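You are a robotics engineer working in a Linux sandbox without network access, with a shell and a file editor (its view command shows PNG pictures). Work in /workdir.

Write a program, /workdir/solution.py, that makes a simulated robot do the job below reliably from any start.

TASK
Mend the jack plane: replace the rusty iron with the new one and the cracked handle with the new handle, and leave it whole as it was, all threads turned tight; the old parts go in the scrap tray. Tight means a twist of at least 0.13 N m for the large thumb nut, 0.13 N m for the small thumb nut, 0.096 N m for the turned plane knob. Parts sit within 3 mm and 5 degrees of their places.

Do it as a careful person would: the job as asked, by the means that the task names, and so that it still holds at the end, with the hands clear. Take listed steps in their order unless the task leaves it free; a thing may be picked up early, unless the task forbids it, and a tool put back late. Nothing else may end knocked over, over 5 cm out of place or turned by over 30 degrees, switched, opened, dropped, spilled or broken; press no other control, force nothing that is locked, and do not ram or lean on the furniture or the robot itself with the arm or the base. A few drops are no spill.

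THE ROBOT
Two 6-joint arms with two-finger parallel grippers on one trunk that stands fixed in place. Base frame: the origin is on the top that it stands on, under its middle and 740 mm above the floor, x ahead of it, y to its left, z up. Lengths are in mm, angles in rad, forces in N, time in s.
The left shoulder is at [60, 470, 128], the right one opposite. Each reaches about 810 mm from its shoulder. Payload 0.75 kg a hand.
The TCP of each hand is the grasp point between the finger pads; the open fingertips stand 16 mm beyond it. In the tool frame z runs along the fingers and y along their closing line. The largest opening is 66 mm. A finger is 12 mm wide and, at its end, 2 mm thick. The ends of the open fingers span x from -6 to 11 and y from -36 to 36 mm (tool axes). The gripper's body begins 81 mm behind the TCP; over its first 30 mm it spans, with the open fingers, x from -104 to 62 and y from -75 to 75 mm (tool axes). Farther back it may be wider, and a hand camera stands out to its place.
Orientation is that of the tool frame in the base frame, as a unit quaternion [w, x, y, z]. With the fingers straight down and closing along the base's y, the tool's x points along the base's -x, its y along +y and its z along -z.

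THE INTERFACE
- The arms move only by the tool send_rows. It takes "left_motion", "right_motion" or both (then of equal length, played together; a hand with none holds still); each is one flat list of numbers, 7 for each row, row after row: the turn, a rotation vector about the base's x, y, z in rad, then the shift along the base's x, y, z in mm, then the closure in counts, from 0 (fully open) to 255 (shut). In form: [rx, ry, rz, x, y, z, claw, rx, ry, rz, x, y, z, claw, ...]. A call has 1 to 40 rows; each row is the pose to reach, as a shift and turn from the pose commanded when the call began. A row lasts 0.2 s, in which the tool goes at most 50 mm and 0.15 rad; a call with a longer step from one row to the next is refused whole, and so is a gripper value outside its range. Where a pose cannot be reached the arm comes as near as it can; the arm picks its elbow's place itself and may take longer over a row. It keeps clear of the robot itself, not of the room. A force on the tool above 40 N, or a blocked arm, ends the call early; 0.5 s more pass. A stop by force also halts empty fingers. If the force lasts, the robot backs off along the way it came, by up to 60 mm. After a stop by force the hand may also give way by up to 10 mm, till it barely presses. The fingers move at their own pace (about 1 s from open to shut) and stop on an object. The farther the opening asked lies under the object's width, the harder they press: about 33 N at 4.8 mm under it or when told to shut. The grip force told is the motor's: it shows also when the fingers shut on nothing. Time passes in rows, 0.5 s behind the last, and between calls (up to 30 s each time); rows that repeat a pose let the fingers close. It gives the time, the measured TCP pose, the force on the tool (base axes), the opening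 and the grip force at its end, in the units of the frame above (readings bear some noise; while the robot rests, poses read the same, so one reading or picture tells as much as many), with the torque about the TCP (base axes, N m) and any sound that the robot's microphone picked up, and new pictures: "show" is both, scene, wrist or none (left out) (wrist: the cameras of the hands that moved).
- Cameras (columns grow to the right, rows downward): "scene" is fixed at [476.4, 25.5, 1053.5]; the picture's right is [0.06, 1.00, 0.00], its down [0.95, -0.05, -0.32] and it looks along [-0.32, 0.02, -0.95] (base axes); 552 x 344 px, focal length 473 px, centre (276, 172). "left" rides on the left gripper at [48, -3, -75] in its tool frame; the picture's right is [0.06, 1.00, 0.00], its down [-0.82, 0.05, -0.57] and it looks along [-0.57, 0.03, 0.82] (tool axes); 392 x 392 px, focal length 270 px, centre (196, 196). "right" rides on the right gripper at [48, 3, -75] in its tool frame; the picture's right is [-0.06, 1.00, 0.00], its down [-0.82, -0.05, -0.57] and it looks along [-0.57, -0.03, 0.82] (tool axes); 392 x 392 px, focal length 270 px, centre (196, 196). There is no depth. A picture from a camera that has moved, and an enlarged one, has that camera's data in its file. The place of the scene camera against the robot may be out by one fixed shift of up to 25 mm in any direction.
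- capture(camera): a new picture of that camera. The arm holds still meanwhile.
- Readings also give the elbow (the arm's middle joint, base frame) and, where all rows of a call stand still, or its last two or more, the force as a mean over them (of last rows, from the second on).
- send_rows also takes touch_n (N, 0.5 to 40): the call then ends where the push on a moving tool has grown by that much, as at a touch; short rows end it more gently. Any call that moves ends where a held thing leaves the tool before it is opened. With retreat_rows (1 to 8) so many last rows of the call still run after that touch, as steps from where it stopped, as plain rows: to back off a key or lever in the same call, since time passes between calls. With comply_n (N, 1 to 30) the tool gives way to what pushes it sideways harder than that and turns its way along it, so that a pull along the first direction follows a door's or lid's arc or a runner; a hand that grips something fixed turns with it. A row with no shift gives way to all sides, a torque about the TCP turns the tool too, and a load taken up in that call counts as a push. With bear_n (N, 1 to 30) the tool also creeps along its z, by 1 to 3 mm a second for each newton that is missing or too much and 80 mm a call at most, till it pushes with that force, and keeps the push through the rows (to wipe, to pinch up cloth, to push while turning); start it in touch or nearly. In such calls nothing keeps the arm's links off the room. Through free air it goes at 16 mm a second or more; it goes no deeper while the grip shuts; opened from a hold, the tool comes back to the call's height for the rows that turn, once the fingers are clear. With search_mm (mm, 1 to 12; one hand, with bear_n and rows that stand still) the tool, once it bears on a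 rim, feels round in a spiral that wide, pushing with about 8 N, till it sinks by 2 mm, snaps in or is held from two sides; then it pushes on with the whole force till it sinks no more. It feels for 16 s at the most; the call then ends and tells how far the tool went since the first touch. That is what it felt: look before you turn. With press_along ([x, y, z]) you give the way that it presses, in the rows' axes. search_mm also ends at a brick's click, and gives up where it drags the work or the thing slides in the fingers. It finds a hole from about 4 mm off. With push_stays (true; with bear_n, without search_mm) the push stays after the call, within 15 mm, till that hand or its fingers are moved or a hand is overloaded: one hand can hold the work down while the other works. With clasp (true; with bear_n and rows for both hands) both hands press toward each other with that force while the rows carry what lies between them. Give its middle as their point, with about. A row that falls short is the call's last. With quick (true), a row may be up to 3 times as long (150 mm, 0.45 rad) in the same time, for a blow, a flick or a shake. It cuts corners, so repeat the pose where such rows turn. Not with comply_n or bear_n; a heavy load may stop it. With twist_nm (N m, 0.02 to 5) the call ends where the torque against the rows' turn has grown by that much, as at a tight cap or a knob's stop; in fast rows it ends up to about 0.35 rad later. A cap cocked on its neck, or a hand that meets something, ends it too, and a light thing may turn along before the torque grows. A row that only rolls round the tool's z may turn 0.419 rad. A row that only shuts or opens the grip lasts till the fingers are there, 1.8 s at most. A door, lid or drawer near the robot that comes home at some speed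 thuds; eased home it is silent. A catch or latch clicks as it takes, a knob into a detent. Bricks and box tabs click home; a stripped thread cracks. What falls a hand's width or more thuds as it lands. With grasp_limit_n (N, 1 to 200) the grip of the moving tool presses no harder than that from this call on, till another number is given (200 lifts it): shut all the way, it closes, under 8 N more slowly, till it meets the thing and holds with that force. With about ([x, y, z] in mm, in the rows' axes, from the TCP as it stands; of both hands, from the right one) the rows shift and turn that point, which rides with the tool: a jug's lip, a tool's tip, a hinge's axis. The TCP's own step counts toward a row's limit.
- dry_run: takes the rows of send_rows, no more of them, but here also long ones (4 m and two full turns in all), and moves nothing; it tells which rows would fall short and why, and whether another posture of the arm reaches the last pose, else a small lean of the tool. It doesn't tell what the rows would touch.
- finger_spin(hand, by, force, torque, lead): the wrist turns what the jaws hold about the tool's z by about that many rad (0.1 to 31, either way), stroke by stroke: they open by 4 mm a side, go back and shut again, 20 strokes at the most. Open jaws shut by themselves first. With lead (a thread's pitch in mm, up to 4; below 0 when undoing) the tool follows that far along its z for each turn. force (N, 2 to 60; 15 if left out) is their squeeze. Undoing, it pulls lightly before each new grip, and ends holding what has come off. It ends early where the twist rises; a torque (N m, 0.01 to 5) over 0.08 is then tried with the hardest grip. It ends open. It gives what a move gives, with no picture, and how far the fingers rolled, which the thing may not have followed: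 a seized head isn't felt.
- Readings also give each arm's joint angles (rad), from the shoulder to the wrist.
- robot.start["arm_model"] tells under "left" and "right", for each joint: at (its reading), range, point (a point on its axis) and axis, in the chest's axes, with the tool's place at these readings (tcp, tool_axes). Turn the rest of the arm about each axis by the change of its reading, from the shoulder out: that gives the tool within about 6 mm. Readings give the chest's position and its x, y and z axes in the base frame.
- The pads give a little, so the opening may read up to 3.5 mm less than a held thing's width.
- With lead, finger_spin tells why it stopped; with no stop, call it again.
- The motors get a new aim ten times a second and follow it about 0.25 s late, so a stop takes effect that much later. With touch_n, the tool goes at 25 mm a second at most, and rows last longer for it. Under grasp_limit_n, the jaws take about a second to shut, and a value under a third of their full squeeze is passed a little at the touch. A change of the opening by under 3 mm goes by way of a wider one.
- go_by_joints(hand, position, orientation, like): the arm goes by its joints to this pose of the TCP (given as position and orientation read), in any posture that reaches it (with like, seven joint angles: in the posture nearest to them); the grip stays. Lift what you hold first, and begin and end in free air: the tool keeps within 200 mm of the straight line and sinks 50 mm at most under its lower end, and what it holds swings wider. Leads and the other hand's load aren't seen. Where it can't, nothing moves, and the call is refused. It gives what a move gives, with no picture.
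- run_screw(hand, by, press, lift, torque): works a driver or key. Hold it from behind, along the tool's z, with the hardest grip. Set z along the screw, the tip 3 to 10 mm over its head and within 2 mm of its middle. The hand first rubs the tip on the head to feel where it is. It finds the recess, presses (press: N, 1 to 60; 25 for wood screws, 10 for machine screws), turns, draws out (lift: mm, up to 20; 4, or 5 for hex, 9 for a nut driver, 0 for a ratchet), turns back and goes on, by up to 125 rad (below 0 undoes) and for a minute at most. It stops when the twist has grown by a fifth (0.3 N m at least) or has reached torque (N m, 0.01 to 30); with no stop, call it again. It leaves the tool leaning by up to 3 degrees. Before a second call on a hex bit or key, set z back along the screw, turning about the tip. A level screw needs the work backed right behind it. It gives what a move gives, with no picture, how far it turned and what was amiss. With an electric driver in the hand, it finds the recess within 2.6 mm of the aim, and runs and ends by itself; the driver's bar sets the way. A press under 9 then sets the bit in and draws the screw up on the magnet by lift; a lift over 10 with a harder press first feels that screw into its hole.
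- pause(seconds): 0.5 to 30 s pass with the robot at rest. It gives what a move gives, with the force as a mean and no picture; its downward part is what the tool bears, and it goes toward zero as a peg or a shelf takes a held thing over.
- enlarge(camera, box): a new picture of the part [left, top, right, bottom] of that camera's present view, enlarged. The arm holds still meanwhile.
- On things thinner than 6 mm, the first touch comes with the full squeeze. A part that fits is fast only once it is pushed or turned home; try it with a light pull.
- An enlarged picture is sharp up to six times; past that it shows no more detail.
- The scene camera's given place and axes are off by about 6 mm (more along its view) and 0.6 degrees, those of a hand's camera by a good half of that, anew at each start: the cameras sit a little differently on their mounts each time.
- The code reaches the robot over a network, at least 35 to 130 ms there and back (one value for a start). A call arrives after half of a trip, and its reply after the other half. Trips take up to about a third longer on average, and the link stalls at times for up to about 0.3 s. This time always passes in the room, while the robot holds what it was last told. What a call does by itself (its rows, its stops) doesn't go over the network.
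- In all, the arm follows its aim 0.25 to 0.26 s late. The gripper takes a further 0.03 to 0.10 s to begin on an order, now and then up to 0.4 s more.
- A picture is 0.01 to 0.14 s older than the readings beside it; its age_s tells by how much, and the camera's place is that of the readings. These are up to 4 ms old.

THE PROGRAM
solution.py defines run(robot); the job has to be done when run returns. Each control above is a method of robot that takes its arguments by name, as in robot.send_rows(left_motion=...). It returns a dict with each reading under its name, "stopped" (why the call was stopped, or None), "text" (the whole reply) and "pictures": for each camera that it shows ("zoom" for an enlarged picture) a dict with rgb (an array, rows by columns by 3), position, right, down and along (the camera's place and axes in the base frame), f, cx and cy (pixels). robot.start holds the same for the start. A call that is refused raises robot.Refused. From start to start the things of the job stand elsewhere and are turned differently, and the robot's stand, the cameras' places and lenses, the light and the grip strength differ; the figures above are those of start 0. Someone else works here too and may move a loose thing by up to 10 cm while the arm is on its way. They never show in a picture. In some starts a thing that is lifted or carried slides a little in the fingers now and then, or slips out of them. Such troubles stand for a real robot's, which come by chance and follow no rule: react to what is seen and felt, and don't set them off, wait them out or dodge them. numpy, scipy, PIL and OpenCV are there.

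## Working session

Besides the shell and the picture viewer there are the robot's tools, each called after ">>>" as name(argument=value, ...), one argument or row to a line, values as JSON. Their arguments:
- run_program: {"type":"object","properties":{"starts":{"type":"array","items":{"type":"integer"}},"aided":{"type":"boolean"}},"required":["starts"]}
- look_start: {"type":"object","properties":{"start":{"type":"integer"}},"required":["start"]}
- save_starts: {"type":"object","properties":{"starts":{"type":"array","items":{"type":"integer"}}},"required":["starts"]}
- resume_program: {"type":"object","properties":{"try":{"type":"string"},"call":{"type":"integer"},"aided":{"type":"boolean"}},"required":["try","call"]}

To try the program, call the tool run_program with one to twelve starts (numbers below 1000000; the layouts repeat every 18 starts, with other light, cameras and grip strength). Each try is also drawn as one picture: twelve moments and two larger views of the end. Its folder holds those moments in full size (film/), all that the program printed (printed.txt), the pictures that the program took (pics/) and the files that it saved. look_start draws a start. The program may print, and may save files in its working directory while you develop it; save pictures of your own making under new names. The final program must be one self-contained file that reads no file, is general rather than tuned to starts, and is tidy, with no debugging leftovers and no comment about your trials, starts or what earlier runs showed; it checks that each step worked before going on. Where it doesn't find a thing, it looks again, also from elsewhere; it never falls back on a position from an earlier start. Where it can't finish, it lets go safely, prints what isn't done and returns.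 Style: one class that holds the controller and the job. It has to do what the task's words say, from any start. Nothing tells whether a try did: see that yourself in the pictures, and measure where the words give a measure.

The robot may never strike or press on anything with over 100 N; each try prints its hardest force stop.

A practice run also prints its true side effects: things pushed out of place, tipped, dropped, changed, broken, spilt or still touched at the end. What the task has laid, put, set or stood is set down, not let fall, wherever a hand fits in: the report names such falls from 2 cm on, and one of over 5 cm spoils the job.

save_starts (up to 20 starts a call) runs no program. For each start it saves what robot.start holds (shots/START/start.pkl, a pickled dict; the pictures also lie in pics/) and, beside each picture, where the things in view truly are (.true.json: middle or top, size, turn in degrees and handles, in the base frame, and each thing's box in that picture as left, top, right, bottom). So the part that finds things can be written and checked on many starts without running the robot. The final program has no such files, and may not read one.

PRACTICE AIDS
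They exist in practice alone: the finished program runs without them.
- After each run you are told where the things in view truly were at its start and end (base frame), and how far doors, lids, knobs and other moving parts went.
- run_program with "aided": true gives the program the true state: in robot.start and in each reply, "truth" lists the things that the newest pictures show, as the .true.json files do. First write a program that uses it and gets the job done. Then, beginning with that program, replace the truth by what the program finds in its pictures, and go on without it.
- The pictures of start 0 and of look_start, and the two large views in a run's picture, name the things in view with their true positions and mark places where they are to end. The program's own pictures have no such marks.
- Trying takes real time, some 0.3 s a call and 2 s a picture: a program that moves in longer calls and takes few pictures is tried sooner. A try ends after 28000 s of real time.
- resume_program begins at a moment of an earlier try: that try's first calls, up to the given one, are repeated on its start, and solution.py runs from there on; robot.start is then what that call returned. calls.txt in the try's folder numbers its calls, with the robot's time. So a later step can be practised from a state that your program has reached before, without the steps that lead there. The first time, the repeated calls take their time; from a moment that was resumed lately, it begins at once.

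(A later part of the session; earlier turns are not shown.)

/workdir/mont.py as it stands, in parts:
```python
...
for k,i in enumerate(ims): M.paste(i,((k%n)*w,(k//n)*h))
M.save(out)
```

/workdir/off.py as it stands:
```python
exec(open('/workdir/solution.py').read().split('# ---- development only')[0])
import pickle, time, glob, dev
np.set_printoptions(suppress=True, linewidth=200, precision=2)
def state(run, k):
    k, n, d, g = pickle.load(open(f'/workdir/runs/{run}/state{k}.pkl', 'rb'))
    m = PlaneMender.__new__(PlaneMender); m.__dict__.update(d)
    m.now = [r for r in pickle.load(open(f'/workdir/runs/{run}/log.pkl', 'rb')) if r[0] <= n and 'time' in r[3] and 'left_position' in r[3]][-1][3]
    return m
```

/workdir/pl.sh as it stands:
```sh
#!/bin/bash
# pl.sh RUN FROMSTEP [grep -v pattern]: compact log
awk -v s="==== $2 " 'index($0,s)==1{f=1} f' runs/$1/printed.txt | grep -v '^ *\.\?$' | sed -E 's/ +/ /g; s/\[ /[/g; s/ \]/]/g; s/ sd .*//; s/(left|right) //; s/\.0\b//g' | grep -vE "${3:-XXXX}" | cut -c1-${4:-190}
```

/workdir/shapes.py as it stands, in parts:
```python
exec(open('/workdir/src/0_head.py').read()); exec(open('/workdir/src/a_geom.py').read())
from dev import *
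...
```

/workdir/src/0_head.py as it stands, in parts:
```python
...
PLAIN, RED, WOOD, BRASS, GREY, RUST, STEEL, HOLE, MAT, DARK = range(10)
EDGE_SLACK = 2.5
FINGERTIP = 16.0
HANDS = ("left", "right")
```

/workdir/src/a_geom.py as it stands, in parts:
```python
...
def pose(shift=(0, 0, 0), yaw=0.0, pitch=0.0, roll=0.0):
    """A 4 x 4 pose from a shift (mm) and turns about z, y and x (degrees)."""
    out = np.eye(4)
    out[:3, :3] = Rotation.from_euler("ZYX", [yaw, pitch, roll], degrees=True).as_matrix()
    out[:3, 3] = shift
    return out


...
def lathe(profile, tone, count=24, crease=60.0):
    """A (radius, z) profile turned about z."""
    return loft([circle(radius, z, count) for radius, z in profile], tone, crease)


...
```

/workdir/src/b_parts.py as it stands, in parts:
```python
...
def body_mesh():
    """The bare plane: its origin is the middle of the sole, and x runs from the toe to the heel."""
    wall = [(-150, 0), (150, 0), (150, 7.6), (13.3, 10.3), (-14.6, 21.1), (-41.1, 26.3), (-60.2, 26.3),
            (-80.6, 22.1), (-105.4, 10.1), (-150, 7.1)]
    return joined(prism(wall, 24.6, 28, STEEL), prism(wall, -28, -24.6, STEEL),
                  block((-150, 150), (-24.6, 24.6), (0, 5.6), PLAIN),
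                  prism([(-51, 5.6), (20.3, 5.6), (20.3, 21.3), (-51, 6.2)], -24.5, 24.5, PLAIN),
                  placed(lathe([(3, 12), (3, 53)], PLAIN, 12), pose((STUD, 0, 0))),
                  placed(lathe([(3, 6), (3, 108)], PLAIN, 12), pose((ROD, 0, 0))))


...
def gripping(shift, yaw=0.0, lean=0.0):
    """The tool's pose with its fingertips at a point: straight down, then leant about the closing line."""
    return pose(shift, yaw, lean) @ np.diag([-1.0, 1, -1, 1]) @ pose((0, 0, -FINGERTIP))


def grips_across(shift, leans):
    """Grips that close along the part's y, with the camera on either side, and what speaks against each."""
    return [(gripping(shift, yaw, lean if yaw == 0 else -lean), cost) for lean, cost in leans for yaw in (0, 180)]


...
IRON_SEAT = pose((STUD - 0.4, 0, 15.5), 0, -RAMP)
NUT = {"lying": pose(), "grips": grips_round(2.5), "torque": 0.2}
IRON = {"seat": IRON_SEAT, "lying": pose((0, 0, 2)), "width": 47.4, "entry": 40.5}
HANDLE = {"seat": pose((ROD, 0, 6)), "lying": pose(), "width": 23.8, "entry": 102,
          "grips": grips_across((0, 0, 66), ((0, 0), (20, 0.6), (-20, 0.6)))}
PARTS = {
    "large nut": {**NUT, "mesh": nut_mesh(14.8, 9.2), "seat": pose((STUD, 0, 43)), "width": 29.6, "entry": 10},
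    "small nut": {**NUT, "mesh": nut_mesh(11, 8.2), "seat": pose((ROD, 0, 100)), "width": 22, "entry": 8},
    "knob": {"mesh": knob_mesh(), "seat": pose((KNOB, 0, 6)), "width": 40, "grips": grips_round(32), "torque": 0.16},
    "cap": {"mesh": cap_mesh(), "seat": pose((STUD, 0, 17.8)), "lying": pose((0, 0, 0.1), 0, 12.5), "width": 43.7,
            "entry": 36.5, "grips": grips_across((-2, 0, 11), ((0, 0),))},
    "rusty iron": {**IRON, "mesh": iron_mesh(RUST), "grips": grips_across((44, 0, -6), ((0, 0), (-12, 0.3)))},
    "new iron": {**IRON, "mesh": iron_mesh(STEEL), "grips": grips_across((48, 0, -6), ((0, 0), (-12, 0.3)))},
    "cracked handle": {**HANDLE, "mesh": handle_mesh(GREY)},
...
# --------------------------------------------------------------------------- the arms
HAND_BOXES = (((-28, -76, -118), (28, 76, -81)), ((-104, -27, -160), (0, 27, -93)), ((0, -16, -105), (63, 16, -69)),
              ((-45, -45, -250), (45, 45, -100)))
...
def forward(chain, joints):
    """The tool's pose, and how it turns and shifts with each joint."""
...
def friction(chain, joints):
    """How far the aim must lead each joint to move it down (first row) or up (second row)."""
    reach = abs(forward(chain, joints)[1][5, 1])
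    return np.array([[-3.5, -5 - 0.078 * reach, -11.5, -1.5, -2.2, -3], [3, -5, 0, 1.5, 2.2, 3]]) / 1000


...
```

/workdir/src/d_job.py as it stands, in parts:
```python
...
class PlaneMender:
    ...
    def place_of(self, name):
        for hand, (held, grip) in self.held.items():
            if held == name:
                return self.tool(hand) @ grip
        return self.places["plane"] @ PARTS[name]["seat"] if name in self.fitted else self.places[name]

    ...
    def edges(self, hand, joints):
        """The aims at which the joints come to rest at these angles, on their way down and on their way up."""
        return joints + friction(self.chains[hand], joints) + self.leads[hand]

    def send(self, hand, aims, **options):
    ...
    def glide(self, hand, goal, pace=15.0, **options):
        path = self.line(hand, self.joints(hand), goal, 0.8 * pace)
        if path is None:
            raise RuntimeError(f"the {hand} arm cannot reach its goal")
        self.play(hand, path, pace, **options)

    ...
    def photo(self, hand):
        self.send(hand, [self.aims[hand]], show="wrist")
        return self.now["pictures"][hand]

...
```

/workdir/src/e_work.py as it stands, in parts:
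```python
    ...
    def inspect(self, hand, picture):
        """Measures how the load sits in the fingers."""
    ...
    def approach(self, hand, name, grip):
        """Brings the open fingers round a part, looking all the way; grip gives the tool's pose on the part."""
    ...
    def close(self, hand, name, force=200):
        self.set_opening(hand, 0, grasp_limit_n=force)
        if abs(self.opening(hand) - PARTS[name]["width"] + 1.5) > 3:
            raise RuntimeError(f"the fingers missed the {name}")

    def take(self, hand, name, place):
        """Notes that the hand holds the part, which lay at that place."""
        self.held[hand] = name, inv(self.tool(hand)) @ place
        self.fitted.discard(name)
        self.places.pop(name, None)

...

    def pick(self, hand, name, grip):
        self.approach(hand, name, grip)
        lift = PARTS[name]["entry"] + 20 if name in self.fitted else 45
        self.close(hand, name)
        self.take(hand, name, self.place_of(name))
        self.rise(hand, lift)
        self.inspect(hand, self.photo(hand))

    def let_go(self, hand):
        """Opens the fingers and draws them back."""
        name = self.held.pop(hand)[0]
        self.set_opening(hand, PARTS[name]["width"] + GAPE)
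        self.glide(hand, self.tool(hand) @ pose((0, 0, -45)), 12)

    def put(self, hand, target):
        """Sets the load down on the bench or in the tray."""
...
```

View /tmp/m.png

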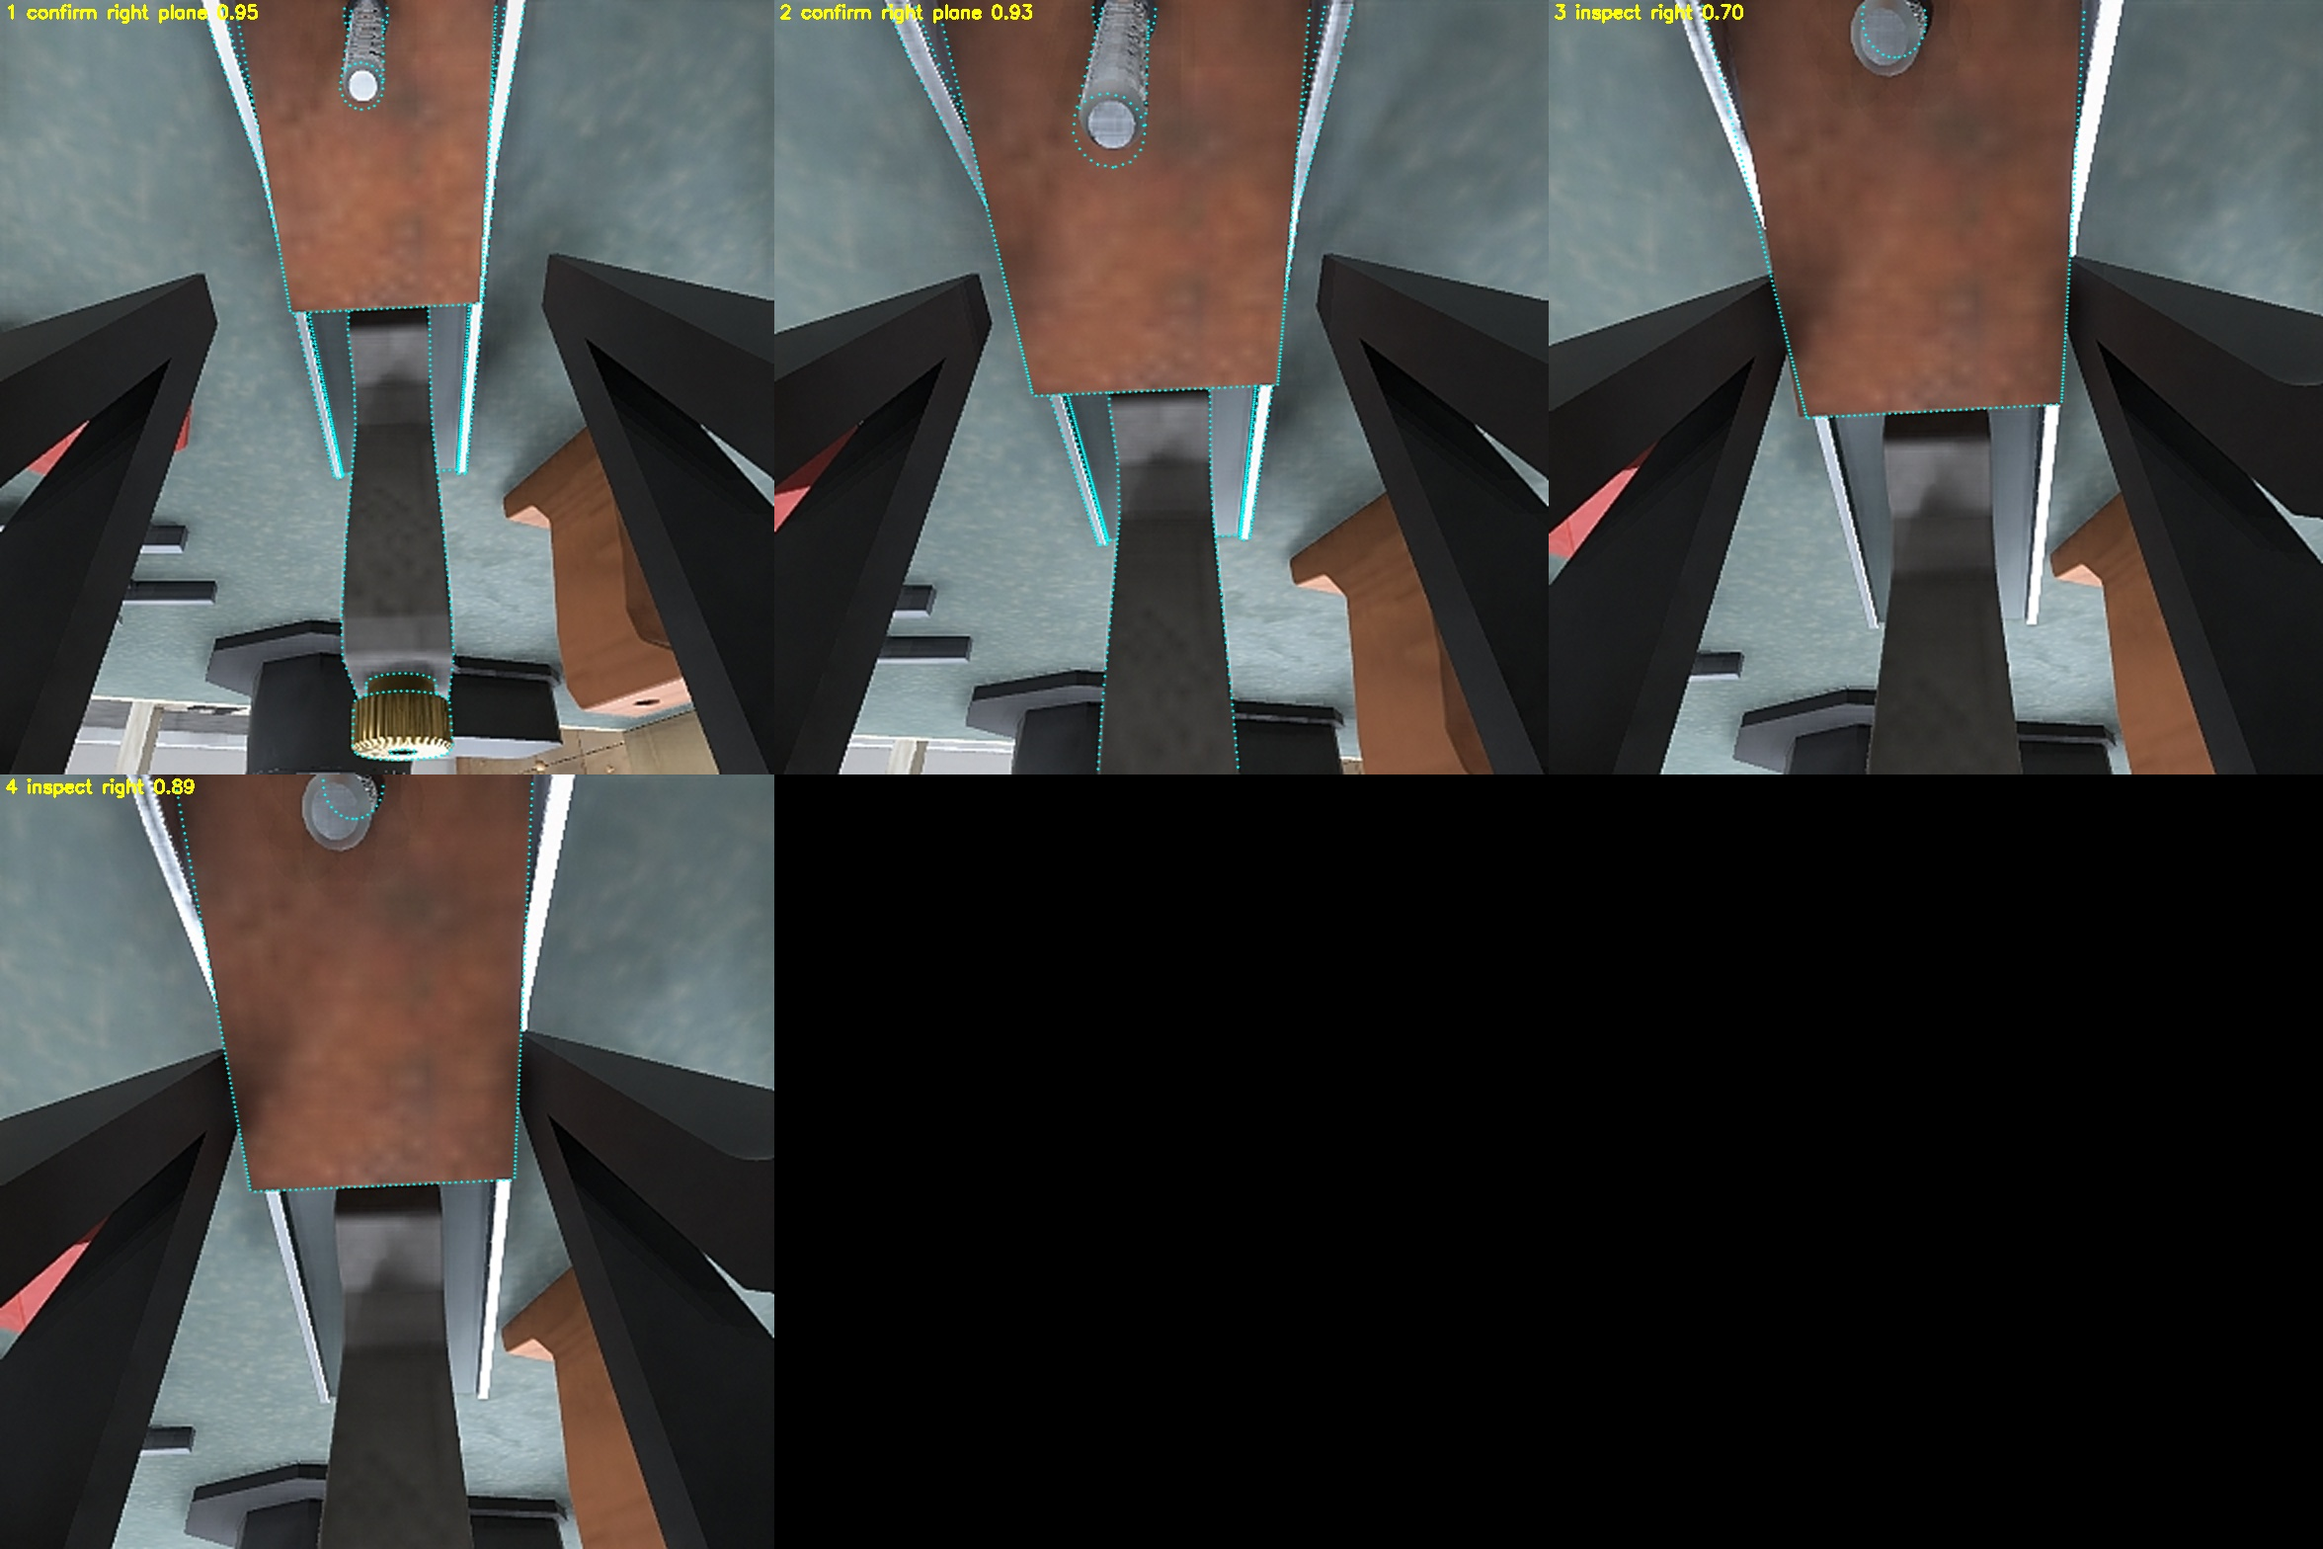

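```bash
cd /workdir
python3 - <<'E'
p='/workdir/src/b_parts.py'; s=open(p).read()
s=s.replace('lathe([(3, 12), (3, 53)], PLAIN, 12)','lathe([(3, 12), (3, 50.3), (1.9, 52)], PLAIN, 12, 50)').replace('lathe([(3, 6), (3, 108)], PLAIN, 12)','lathe([(3, 6), (3, 106.3), (1.9, 108)], PLAIN, 12, 50)')
s=s.replace('''    return [(gripping(shift, yaw, lean if yaw == 0 else -lean), cost) for lean, cost in leans for yaw in (0, 180)]''','''    return [(gripping(shift, yaw, lean if yaw == 0 else -lean) @ pose((-PAD_MIDDLE, 0, 0)), cost)
            for lean, cost in leans for yaw in (0, 180)]''')
s=s.replace('(44, 0, -6)','(47.5, 0, -6)').replace('(48, 0, -6)','(47.5, 0, -6)')
s=s.replace('"width": 47.4, "entry": 40.5}','"width": 47.4, "entry": 39.5, "weight": 1.74}')
s=s.replace('"width": 23.8, "entry": 102,','"width": 23.8, "entry": 102, "weight": 0.7,')
s=s.replace('"width": 29.6, "entry": 10}','"width": 29.6, "entry": 9}').replace('NUT = {"lying": pose(),','NUT = {"lying": pose(), "weight": 0.4,')
s=s.replace('"entry": 36.5, "grips"','"entry": 35.5, "weight": 3.0, "grips"')
s=s.replace('''HAND_BOXES =''','''STIFFNESS = 1000 * np.array([43, 265, 227, 10, 37, 10.4])
HAND_BOXES =''')
open(p,'w').write(s)
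p='/workdir/src/0_head.py'; s=open(p).read()
s=s.replace('FINGERTIP = 16.0','FINGERTIP, PAD_MIDDLE = 16.0, 3.4'); open(p,'w').write(s)
p='/workdir/src/d_job.py'; s=open(p).read()
s=s.replace('''        return joints + friction(self.chains[hand], joints) + self.leads[hand]
''','''        edges = joints + friction(self.chains[hand], joints) + self.leads[hand]
        if hand in self.held:
            name, grip = self.held[hand]
            tool, slopes = forward(self.chains[hand], joints)
            weight = np.array([0, 0, PARTS[name]["weight"]])
            edges += np.r_[np.cross(tool[:3, :3] @ grip[:3, 3], weight), weight] @ slopes / STIFFNESS
        return edges
''')
open(p,'w').write(s)
p='/workdir/src/e_work.py'; s=open(p).read()
old=s[s.index('    def pick(self'):s.index('    def let_go(self')]
new='''    def pick(self, hand, name, grip):
        """Grips a part and lifts it clear, by stages so that a part that sticks is felt before the plane rises."""
        self.approach(hand, name, grip)
        lift = PARTS[name]["entry"] + 15 if name in self.fitted else 40
        self.close(hand, name)
        self.take(hand, name, self.place_of(name))
        tool = self.tool(hand)
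        for height in np.linspace(12, lift, 1 + int(lift / 14)):
            self.glide(hand, pose((0, 0, height)) @ tool, 6)
            if self.tool(hand)[2, 3] - tool[2, 3] < height - 7:
                self.glide(hand, tool, 6)
                raise RuntimeError(f"the {name} sticks")
        self.inspect(hand, self.photo(hand))

'''
s=s.replace(old,new); open(p,'w').write(s)
E
sed -i 's/M.save(out)/import os\nk=float(os.environ.get("S",1)); M.resize((int(M.width*k),int(M.height*k)),Image.LANCZOS).save(out)/' mont.py; ./build.sh src/x_dbg.py src/x_state.py src/x_exp6.py
```

```text
1276 solution.py
```

>>> resume_program(
  try="018_start2",
  call=123,
  aided=true,
)

```text
start 2: the program ran to its end; ended at 1295 s after 494 calls; force stops 0; side effects: none; picture: runs/021_start2/film.png
truly, at the start (base frame, mm): jack plane middle [161.0, 28.0, 54.0], turned 111.0 degrees; new iron middle [262.0, 318.0, 14.0], turned 107.0 degrees; lever cap middle [170.0, 7.0, 26.0], turned 111.0 degrees; new handle middle [33.0, 146.0, 47.0], turned -96.0 degrees; turned plane knob middle [205.0, -84.0, 32.0], turned 111.0 degrees; large thumb nut middle [167.0, 13.0, 50.0], turned 111.0 degrees; small thumb nut middle [125.0, 119.0, 107.0], turned 111.0 degrees; rusty iron middle [167.0, 13.0, 16.0], turned 111.0 degrees; cracked handle middle [125.0, 119.0, 53.0], turned 111.0 degrees; scrap top [160.0, -230.0, 4.0], turned 90.0 degrees; iron rest middle [233.0, 309.0, 6.0], turned 107.0 degrees; scrap tray middle [160.0, -230.0, 14.0], turned 90.0 degrees
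truly, at the end (base frame, mm): jack plane middle [156.0, 42.0, 54.0], turned 112.0 degrees; new iron middle [163.0, 26.0, 16.0], turned 111.0 degrees; lever cap middle [165.0, 20.0, 26.0], turned 112.0 degrees; new handle middle [120.0, 133.0, 53.0], turned 112.0 degrees; turned plane knob middle [201.0, -70.0, 32.0], turned 113.0 degrees; large thumb nut middle [162.0, 27.0, 50.0], turned 95.0 degrees; small thumb nut middle [120.0, 133.0, 107.0], turned 86.0 degrees; rusty iron middle [219.0, -229.0, 6.0], turned 90.0 degrees; cracked handle middle [115.0, -266.0, 51.0], turned -179.0 degrees; scrap top [160.0, -230.0, 4.0], turned 90.0 degrees; iron rest middle [234.0, 309.0, 6.0], turned 107.0 degrees; scrap tray middle [160.0, -230.0, 14.0], turned 90.0 degrees
                                                                                                                                                                                                                                                                                                                                                                                                                                                                                                                                                                                                                                                                                                                                                                                                                                                                                                                                                                                                                                                                                                                                                                                                                                                                                                                                                                                                                                                                                                                                                                                                                                                                                  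                                                                                                                                                                                                                                                                                                                                                                                                                                                                                                                                                                                                                                                                                                                                                                                                                                                                                                                .
```

```bash
cd /workdir && ./pl.sh 021_start2 4 'confirm|travel|roll True|close.*nut' 170 | sed -E 's/jack plan //; s/ F \[.*//' | awk '/==== 7/{exit} {print}' | grep -vE '^ fit.*inspect share 0.[89].*\[-?0\.[0-4][0-9]* -?0\.[0-4]' | cut -c1-150 | sed -n '8,140p'
```

```text
[131-136 t291] settle at [153. 55. 34.] miss [0.41 0.17 -0.23] [0.37 -0.08 -0.]
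[136-137 t293] close rusty iron w 46.2 G 29.9
[137-137 t293] take rusty iron [-44.69 -0.1 9.93]
[137-138 t295] glide at [153. 56. 46.] miss [-0.02 0.04 -0.22] [-0.44 0.52 0.74]
[138-139 t297] glide at [153. 56. 60.] miss [0.08 0.15 -0.16] [-0.64 0.31 1.5]
[139-140 t300] glide at [153. 56. 75.] miss [0.09 0.24 0.1] [-0.79 0.71 0.2]
[140-141 t302] glide at [153. 56. 89.] miss [0.11 0.14 -0.39] [-0.27 0.09 0.46]
[144-145 t312] glide at [220. -182. 28.] miss [-0.26 0.32 -0.23] [-1.14 -0.35 -3.25]
[145-145 t312] settle at [220. -182. 28.] miss [-0.26 0.32 -0.23] [-1.14 -0.35 -3.25]
[145-146 t314] glide at [220. -182. 20.] miss [-0.31 0.33 -0.15] [-1.14 -1.03 -2.65]
[147-148 t318] glide at [221. -181. 68.] miss [0.02 0.03 -0.11] [0.12 -0.51 0.34]
[148-149 t319] look rusty iron [161, 29, 54] 111 0 | rusty iro [219, -229, 6] 90 0
==== 5 fit new iron call 149 t 318.7 real 17:33:30
[152-153 t334] look new iron [161, 29, 54] 111 0 | new iron [262, 318, 14] 107 0
[153-154 t336] glide at [244. 361. 59.] miss [0.06 0.27 -0.05] [-1.59 -0.09 -2.1]
[154-154 t336] settle at [244. 361. 59.] miss [0.06 0.27 -0.05] [-1.59 -0.09 -2.1]
[154-155 t336] look new iron [161, 29, 54] 111 0 | new iron [262, 318, 14] 107 0
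[155-156 t339] glide at [245. 362. 24.] miss [0.28 0.41 0.13] [-2.15 0.83 -3.67]
[156-157 t339] look new iron [161, 29, 54] 111 0 | new iron [262, 318, 14] 107 0
[157-164 t349] settle at [245. 364. 24.] miss [0.05 0.33 -0.31] [0.37 -1.26 0.08]
[164-165 t351] close new iron w 46.4 G 29.4
[165-165 t351] take new iron [-45.31 0.42 9.97]
[165-166 t353] glide at [244. 365. 36.] miss [-0.04 0.15 -0.1] [-0.84 0.18 0.06]
[166-167 t355] glide at [244. 365. 50.] miss [0.01 -0.01 -0.1] [0.01 0.15 -0.07]
[167-168 t357] glide at [244. 365. 64.] miss [-0.24 -0.15 -0.12] [1.56 -0.18 1.64]
[170-171 t364] look plane [161, 29, 54] 111 0 | new iron [169, 14, 73] 111 12 grip [0.07 0.31 0.05] [-46.52 0.51 10.19] h 56.6
[171-172 t366] glide at [152. 57. 80.] miss [-0.5 -0.02 0.13] [0.05 -0.68 4.57]
 fit o012 inspect share 0.86 step [0.04 -0. -0.01] [0. 0. 0.01]
[172-173 t367] look plane [161, 29, 54] 111 0 | new iron [166, 16, 57] 111 13 grip [0.11 0.31 0.04] [-46.51 0.51 10.18] h 39.8
[173-178 t374] settle at [152. 57. 78.] miss [-0.13 0.26 0.12] [-0.31 0.19 0.85]
[178-179 t377] glide at [152. 57. 66.] miss [-0.05 0. -0.04] [-0.55 0.77 3.79]
[179-180 t378] look plane [161, 29, 54] 111 0 | new iron [167, 14, 45] 111 12 grip [0.16 1.61 0.07] [-46.4 0.5 8.93] h 28.3
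[180-181 t380] glide at [152. 57. 49.] miss [0.08 0.13 -0.13] [-0.34 -0.17 2.72]
[181-182 t381] look plane [161, 30, 54] 111 0 | new iron [167, 15, 28] 112 13 grip [0.27 1.71 -0.02] [-46.44 0.47 8.93] h 11.7
[182-185 t385] settle at [152. 58. 49.] miss [0.21 -0.25 0.21] [-1.03 -0.08 0.27]
[185-186 t387] glide at [152. 58. 41.] miss [0.18 0.18 0.22] [-1.15 -0.28 2.3]
[186-187 t388] look plane [160, 32, 54] 111 0 | new iron [167, 17, 20] 111 13 grip [0.41 1.8 -0.11] [-46.5 0.41 8.99] h 4
[187-188 t390] settle at [152. 59. 41.] miss [0.08 -0.21 -0.03] [-0.57 -0.3 -0.23]
[188-189 t393] glide at [152. 59. 33.] miss [-0.15 -0.16 0.32] [-0.54 -0.43 -0.7]
[189-190 t394] look plane [160, 33, 54] 111 0 | new iron [166, 18, 16] 111 12 grip [0.39 2.88 -0.11] [-46.49 0.46 8.23] h -0.5
height -0.5003579419585531
[191-192 t397] glide at [156. 49. 78.] miss [-0.07 -0.18 0.2] [-0.37 -0.85 -0.94]
[192-193 t398] look plane [160, 33, 54] 111 0 | new iron [166, 18, 16] 111 12
new iron (array([0.14, 0.66, -0.1 , -0.17, -0.29, -0.85]), np.float64(0.9831460674157303))
==== 6 fit cap call 193 t 397.9 real 17:34:55
[195-196 t408] look cap [160, 33, 54] 111 0 | lever cap [233, 162, 9] -1 12
[196-197 t410] glide at [245. 163. 62.] miss [-0.08 -0.21 -0.2] [0.12 -0.47 1.05]
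[197-197 t410] settle at [245. 163. 62.] miss [-0.08 -0.21 -0.2] [0.12 -0.47 1.05]
[197-198 t411] look cap [160, 33, 54] 111 0 | lever cap [233, 162, 9] -1 12
[198-199 t413] glide at [238. 164. 28.] miss [-0.29 -0.15 -0.22] [1.45 -1.34 2.1]
[199-200 t414] look cap [160, 33, 54] 111 0 | lever cap [233, 162, 9] -1 12
[200-207 t424] settle at [238. 164. 28.] miss [0.01 0.32 0.16] [0.79 -0.31 -0.56]
[207-208 t425] close cap w 43.4 G 29.6
[208-208 t425] take cap [6.01 0.48 27.48]
[208-209 t428] glide at [237. 164. 41.] miss [0.18 -0.37 -0.01] [0.54 1.1 -1.]
[209-210 t430] glide at [237. 164. 55.] miss [0.14 -0.31 0.07] [0.76 1.35 -0.76]
[210-211 t432] glide at [237. 164. 69.] miss [0.16 -0.3 0.01] [0.99 0.59 -1.05]
[213-214 t442] look plane [160, 33, 54] 111 0 | lever cap [169, 12, 84] 111 0 grip [0.43 -0.95 0.02] [6.42 -0.09 26.9] h 58.4
[214-215 t444] glide at [170. 14. 85.] miss [-0.16 -0.03 0.06] [0.06 0.2 0.3]
[215-216 t445] look plane [160, 33, 54] 111 0 | lever cap [168, 12, 66] 111 1 grip [0.53 -0.92 -0.04] [6.43 -0.13 26.82] h 40
[216-218 t448] settle at [170. 14. 83.] miss [-0.27 -0.08 -0.06] [-0.22 -0.05 0.22]
[218-219 t451] glide at [170. 14. 71.] miss [-0.28 -0.18 -0.11] [-0.29 0.23 1.23]
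[219-220 t452] look plane [160, 33, 54] 111 0 | lever cap [168, 12, 51] 112 0 grip [0.75 -1.02 -0.15] [6.5 -0.23 26.73] h 25.7
[220-221 t454] glide at [170. 14. 59.] miss [-0.23 -0.03 0.05] [0. 0.62 1.51]
[221-222 t454] look plane [160, 33, 54] 111 0 | lever cap [168, 12, 38] 111 1 grip [0.74 -1.06 -0.05] [6.54 -0.2 26.66] h 12.5
[222-223 t456] settle at [170. 14. 59.] miss [-0.02 -0.01 -0.04] [0.22 0.4 -1.08]
[223-224 t458] glide at [170. 14. 51.] miss [0.03 0. -0.03] [0.22 0.01 0.1]
[224-225 t459] look plane [160, 33, 54] 111 0 | lever cap [168, 12, 32] 111 1 grip [0.9 -1.12 -0.1] [6.56 -0.29 26.59] h 5.8
[225-225 t459] settle at [170. 15. 51.] miss [-0. -0.26 0.] [0.01 0.63 0.17]
[225-226 t462] glide at [170. 15. 43.] miss [0.14 0.07 0.31] [-0.58 0.4 -2.27]
[226-227 t463] look plane [160, 33, 54] 111 0 | lever cap [168, 12, 26] 111 1 grip [0.84 -1.81 -0.16] [6.66 -0.2 26.76] h 0.3
height 0.26380852006696287
[228-229 t466] glide at [170. 15. 90.] miss [-0.36 -0.05 0.07] [0.13 -2.53 -0.96]
[229-230 t467] look plane [160, 33, 54] 111 0 | lever cap [168, 12, 26] 111 0
cap (array([0.07, 0.3 , 0.23, -0.08, 0.08, -0.05]), np.float64(0.8840579710144928))
```

```bash
cd /workdir && ./pl.sh 021_start2 7 'confirm|travel|fit o|close.*nut' 170 | sed -E 's/jack plan //' | awk '/==== 8/{exit} {print}' | cut -c1-140 | sed -n '12,200p' | grep -vE 'settle.*miss' | head -62; ./pl.sh 021_start2 11 'confirm|travel|fit o|settle|close.*nut' 170 | sed -E 's/jack plan //; s/ F \[.*//' | sed -n '10,34p'; grep -E "^(====|small|large|knob|new|height)" runs/021_start2/printed.txt | cut -c1-120
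```

```text
[245-246 t498] glide at [265. 60. 45.] miss [-0.21 -0.39 0.27] [0.33 -1.15 0.84] F [-0.4, -0.5, -0.9] w 28.5
[246-247 t500] glide at [265. 60. 59.] miss [-0.2 -0.28 0.21] [0.61 -0.34 1.2] F [0.3, -2.6, -1.1] w 28.5
[248-248 t501] wrist_for large nut ('left', np.float64(-2.9), np.float64(2.9))
[250-251 t518] look plane [160, 33, 54] 111 0 | large thu [168, 18, 84] -171 1 grip [0.47 0.23 0.03] [2.27 -0.11 15.53] h 34.3
[251-252 t521] roll True j5 0.000 lag -0.000 Tz -0.02 F [-0.4, 2, -0.9] turns 6.46
[252-253 t522] look plane [160, 33, 54] 111 0 | large thu [165, 24, 85] -4 1 grip [0.6 0.14 0.06] [2.66 -0.04 14.68] h 36.1
[253-254 t525] roll True j5 2.897 lag 0.003 Tz 0.02 F [0, 0, -1.6] turns 6.46
[254-255 t526] look plane [160, 33, 54] 111 0 | large thu [166, 18, 86] 162 0 grip [0.27 0.4 0.02] [2.7 0.26 14.89] h 36.4
[255-256 t528] glide at [167. 23. 72.] miss [-0.18 -0.16 0.22] [0.52 -0.59 1.6] F [-0.5, 0, -1] w 28.5
[256-257 t529] look plane [160, 33, 54] 111 0 | large thu [165, 19, 62] 162 0 grip [0.44 0.45 -0.01] [2.51 0.37 15.12] h 12.1
[258-259 t534] glide at [168. 23. 62.] miss [-0.05 -0.08 -0.01] [0.05 -0.19 -2.48] F [-0.4, 2.5, 4.4] w 28.5
[259-260 t534] look plane [160, 33, 54] 111 0 | large thu [166, 18, 56] 163 0 grip [0.24 0.53 -0.01] [2.79 0.39 15.28] h 6.3
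[260-261 t536] glide at [168. 23. 60.] miss [0.41 -0. 0.11] [0.23 0.14 -4.07] F [-1.3, 1.5, 15.9] w 28.5
[261-262 t541] roll True j5 -2.896 lag -0.004 Tz 0.04 F [-3, 5.6, 12.9] turns 6.46
[263-264 t544] glide at [166. 23. 70.] miss [-1.22 -0.3 0.02] [1.13 -3.99 6.7] F [-1.4, 3.2, -16.7] w 28.4
[263-265 t545] tug False F [-1.6, 3.3, 6.6]
[266-267 t550] roll True j5 2.894 lag 0.006 Tz 0 F [-0.6, -0.9, -1] turns 5.08
[267-268 t551] look plane [159, 37, 54] 112 0 | large thu [165, 22, 55] -166 0
[270-271 t559] roll True j5 -2.892 lag -0.008 Tz 0.02 F [0.6, -4.4, 0.5] turns 5.08
[272-273 t565] roll True j5 2.897 lag 0.003 Tz 0.01 F [1.2, -0.7, 0.3] turns 4.16
[273-274 t565] look plane [159, 37, 54] 112 0 | large thu [165, 23, 54] -136 0
[275-276 t572] roll True j5 -2.899 lag -0.001 Tz 0.02 F [0, -1.4, 3] turns 4.16
[277-278 t577] roll True j5 2.892 lag 0.008 Tz 0 F [-0.5, -2, -0.1] turns 3.23
[278-279 t578] look plane [159, 37, 54] 112 0 | large thu [165, 23, 53] -108 0
[280-281 t585] roll True j5 -2.892 lag -0.008 Tz 0.04 F [0.7, -0.9, 0.9] turns 3.23
[282-283 t590] roll True j5 2.894 lag 0.006 Tz 0.01 F [-0.1, 1.2, -0.7] turns 2.31
[283-284 t591] look plane [159, 38, 54] 112 0 | large thu [165, 23, 52] -77 0
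[287-288 t600] roll True j5 -2.897 lag -0.003 Tz 0.02 F [-0.1, -3.6, 0.5] turns 2.31
[289-290 t606] roll True j5 2.896 lag 0.004 Tz 0.01 F [0, 0.2, -1.9] turns 1.39
[290-291 t607] look plane [159, 38, 54] 112 0 | large thu [165, 23, 51] -47 0
[292-294 t618] roll True j5 -2.896 lag -0.004 Tz 0.03 F [0.1, -1.6, 0.6] turns 1.39
[295-296 t623] roll True j5 2.896 lag 0.004 Tz 0 F [0, -0.3, -0.1] turns 0.47
[296-297 t624] look plane [158, 39, 54] 112 0 | large thu [164, 24, 50] -17 0
 [301] send_rows {'twist_nm': 0.09} STOP stopped in row 29 (hand): the torque grew by the amount asked; the commanded pose is now the measur
[300-301 t635] roll False j5 -1.286 lag 0.000 Tz -0.1 F [0.2, 0.4, 0.3] turns 0.47
[302-303 t637] anchor [168.04 26.13 61.58] F [-0.3, 0.4, -0.3]
[303-304 t639] roll True j5 0.293 lag 0.007 Tz -0.05 F [-0.6, -0.1, 0] turns -0.20
[304-305 t640] look plane [159, 39, 54] 112 0 | large thu [164, 24, 50] 106 0
 [311] send_rows {'twist_nm': np.float64(0.2)} STOP stopped in row 16 (hand): the torque grew by the amount asked; the commanded pose is now
[310-311 t652] roll False j5 0.093 lag 0.000 Tz 0.01 F [-0.8, 0.6, -0.7] turns -0.20
[312-313 t654] anchor [166.92 25.28 62.24] F [1.2, 3.1, -0.8]
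[313-314 t656] glide at [167. 25. 97.] miss [-0.26 0.06 -0.04] [0.8 -1.75 0.56] F [0, 1.2, -0.7] w 42.4
[314-315 t657] look plane [159, 39, 54] 112 0 | large thu [164, 24, 50] 95 0
large nut (array([0.1 , 0.74, -0.01, 1.43, 0.08, 1.74]), np.float64(0.9516129032258065))
[444-445 t938] glide at [33. 142. 107.] miss [-0.02 -0.03 0.06] [-0.05 -0.91 0.03]
[445-446 t940] glide at [33. 142. 121.] miss [-0.01 -0.14 0.01] [0.27 -0.78 -0.29]
[449-450 t954] look plane [157, 39, 54] 112 0 | new handl [123, 132, 176] 112 1 grip [-0.03 0.31 -0.27] [3.74 -0.05 81.54] h 123.4
[450-451 t956] glide at [119. 133. 195.] miss [0.2 0.13 0.3] [1.01 -0.27 -1.94]
[451-452 t956] look plane [157, 39, 54] 112 0 | new handl [120, 131, 161] 112 1 grip [-0.17 0.32 -0.3] [3.76 -0.29 81.56] h 108.6
[462-463 t974] glide at [120. 133. 181.] miss [0.2 0.03 -0.43] [-0.07 0.34 -0.71]
[463-464 t974] look plane [157, 39, 54] 112 0 | new handl [121, 130, 146] 113 1 grip [-0.09 0.33 -0.32] [3.77 -0.17 81.52] h 93.4
[464-465 t976] glide at [120. 133. 165.] miss [0.21 0.06 -0.31] [-0.02 1.4 -0.95]
[465-466 t977] look plane [157, 39, 54] 112 0 | new handl [120, 129, 131] 113 1 grip [-0.14 0.35 -0.31] [3.8 -0.23 81.52] h 77.6
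[469-470 t984] glide at [120. 133. 140.] miss [0.2 0.13 -0.18] [0.1 0.95 -2.31]
[470-471 t985] look plane [157, 39, 54] 112 0 | new handl [120, 129, 108] 112 0 grip [-0.06 0.43 -0.35] [3.92 -0.11 81.52] h 53.8
[472-473 t989] glide at [120. 134. 115.] miss [0.02 -0.1 -0.58] [-0.03 0.84 -1.12]
[473-474 t990] look plane [157, 39, 54] 112 0 | new handl [120, 129, 82] 113 1 grip [-0.2 0.51 -0.44] [3.99 -0.3 81.59] h 27.8
[474-475 t992] glide at [121. 134. 102.] miss [0.11 0.22 -0.12] [-0.48 0.09 -2.13]
[475-476 t993] look plane [157, 39, 54] 112 0 | new handl [121, 130, 70] 113 1 grip [-0.21 0.51 -0.41] [4.02 -0.33 81.58] h 15.8
[477-478 t996] glide at [121. 133. 94.] miss [-0.34 0.16 -0.31] [0.44 0.18 -0.11]
[478-479 t997] look plane [157, 39, 54] 112 0 | new handl [120, 130, 60] 113 1 grip [-0.23 0.48 -0.45] [3.99 -0.35 81.6] h 5.8
[479-480 t1000] glide at [120. 133. 86.] miss [-0.05 -0.1 -0.43] [0.08 -0.09 -0.61]
[480-481 t1001] look plane [157, 39, 54] 112 0 | new handl [120, 129, 53] 113 1 grip [-0.27 0.49 -0.42] [4.01 -0.4 81.57] h -1.4
height -1.4229880914729431
[482-483 t1004] glide at [120. 133. 131.] miss [-0.01 -0.09 -0.18] [-1.1 1.07 1.06]
[483-484 t1005] look plane [157, 39, 54] 112 0 | new handl [120, 130, 53] 113 0
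new handle (array([0.12, 0.28, 0.61, 0.1 , 0.44, -1.63]), np.float64(0.9921875))
==== 12 screw_on small nut call 484 t 1005.1 real 17:43:40
[484-484 t1005] wrist_for small nut ('left', np.float64(-2.9), np.float64(2.9))
==== 4 scrap rusty iron call 123 t 259.6 real 17:32:34
==== 5 fit new iron call 149 t 318.7 real 17:33:30
height -0.5003579419585531
new iron (array([ 0.14,  0.66, -0.1 , -0.17, -0.29, -0.85]), np.float64(0.9831460674157303))
==== 6 fit cap call 193 t 397.9 real 17:34:55
height 0.26380852006696287
==== 7 screw_on large nut call 230 t 466.9 real 17:36:07
large nut (array([ 0.1 ,  0.74, -0.01,  1.43,  0.08,  1.74]), np.float64(0.9516129032258065))
==== 8 unscrew small nut call 315 t 657.3 real 17:38:54
==== 9 set_aside small nut call 377 t 782.5 real 17:40:37
==== 10 scrap cracked handle call 385 t 805.9 real 17:40:56
==== 11 fit new handle call 433 t 910.9 real 17:42:16
height -1.4229880914729431
new handle (array([ 0.12,  0.28,  0.61,  0.1 ,  0.44, -1.63]), np.float64(0.9921875))
==== 12 screw_on small nut call 484 t 1005.1 real 17:43:40
small nut (array([ 0.16,  0.1 ,  0.09,  0.03, -0.25,  0.36]), np.float64(0.8627450980392157))
==== 13 check_knob knob call 585 t 1225.2 real 17:47:34
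knob (array([-0.22, -0.26,  0.15,  0.21, -0.07,  0.05]), np.float64(0.9875))
```

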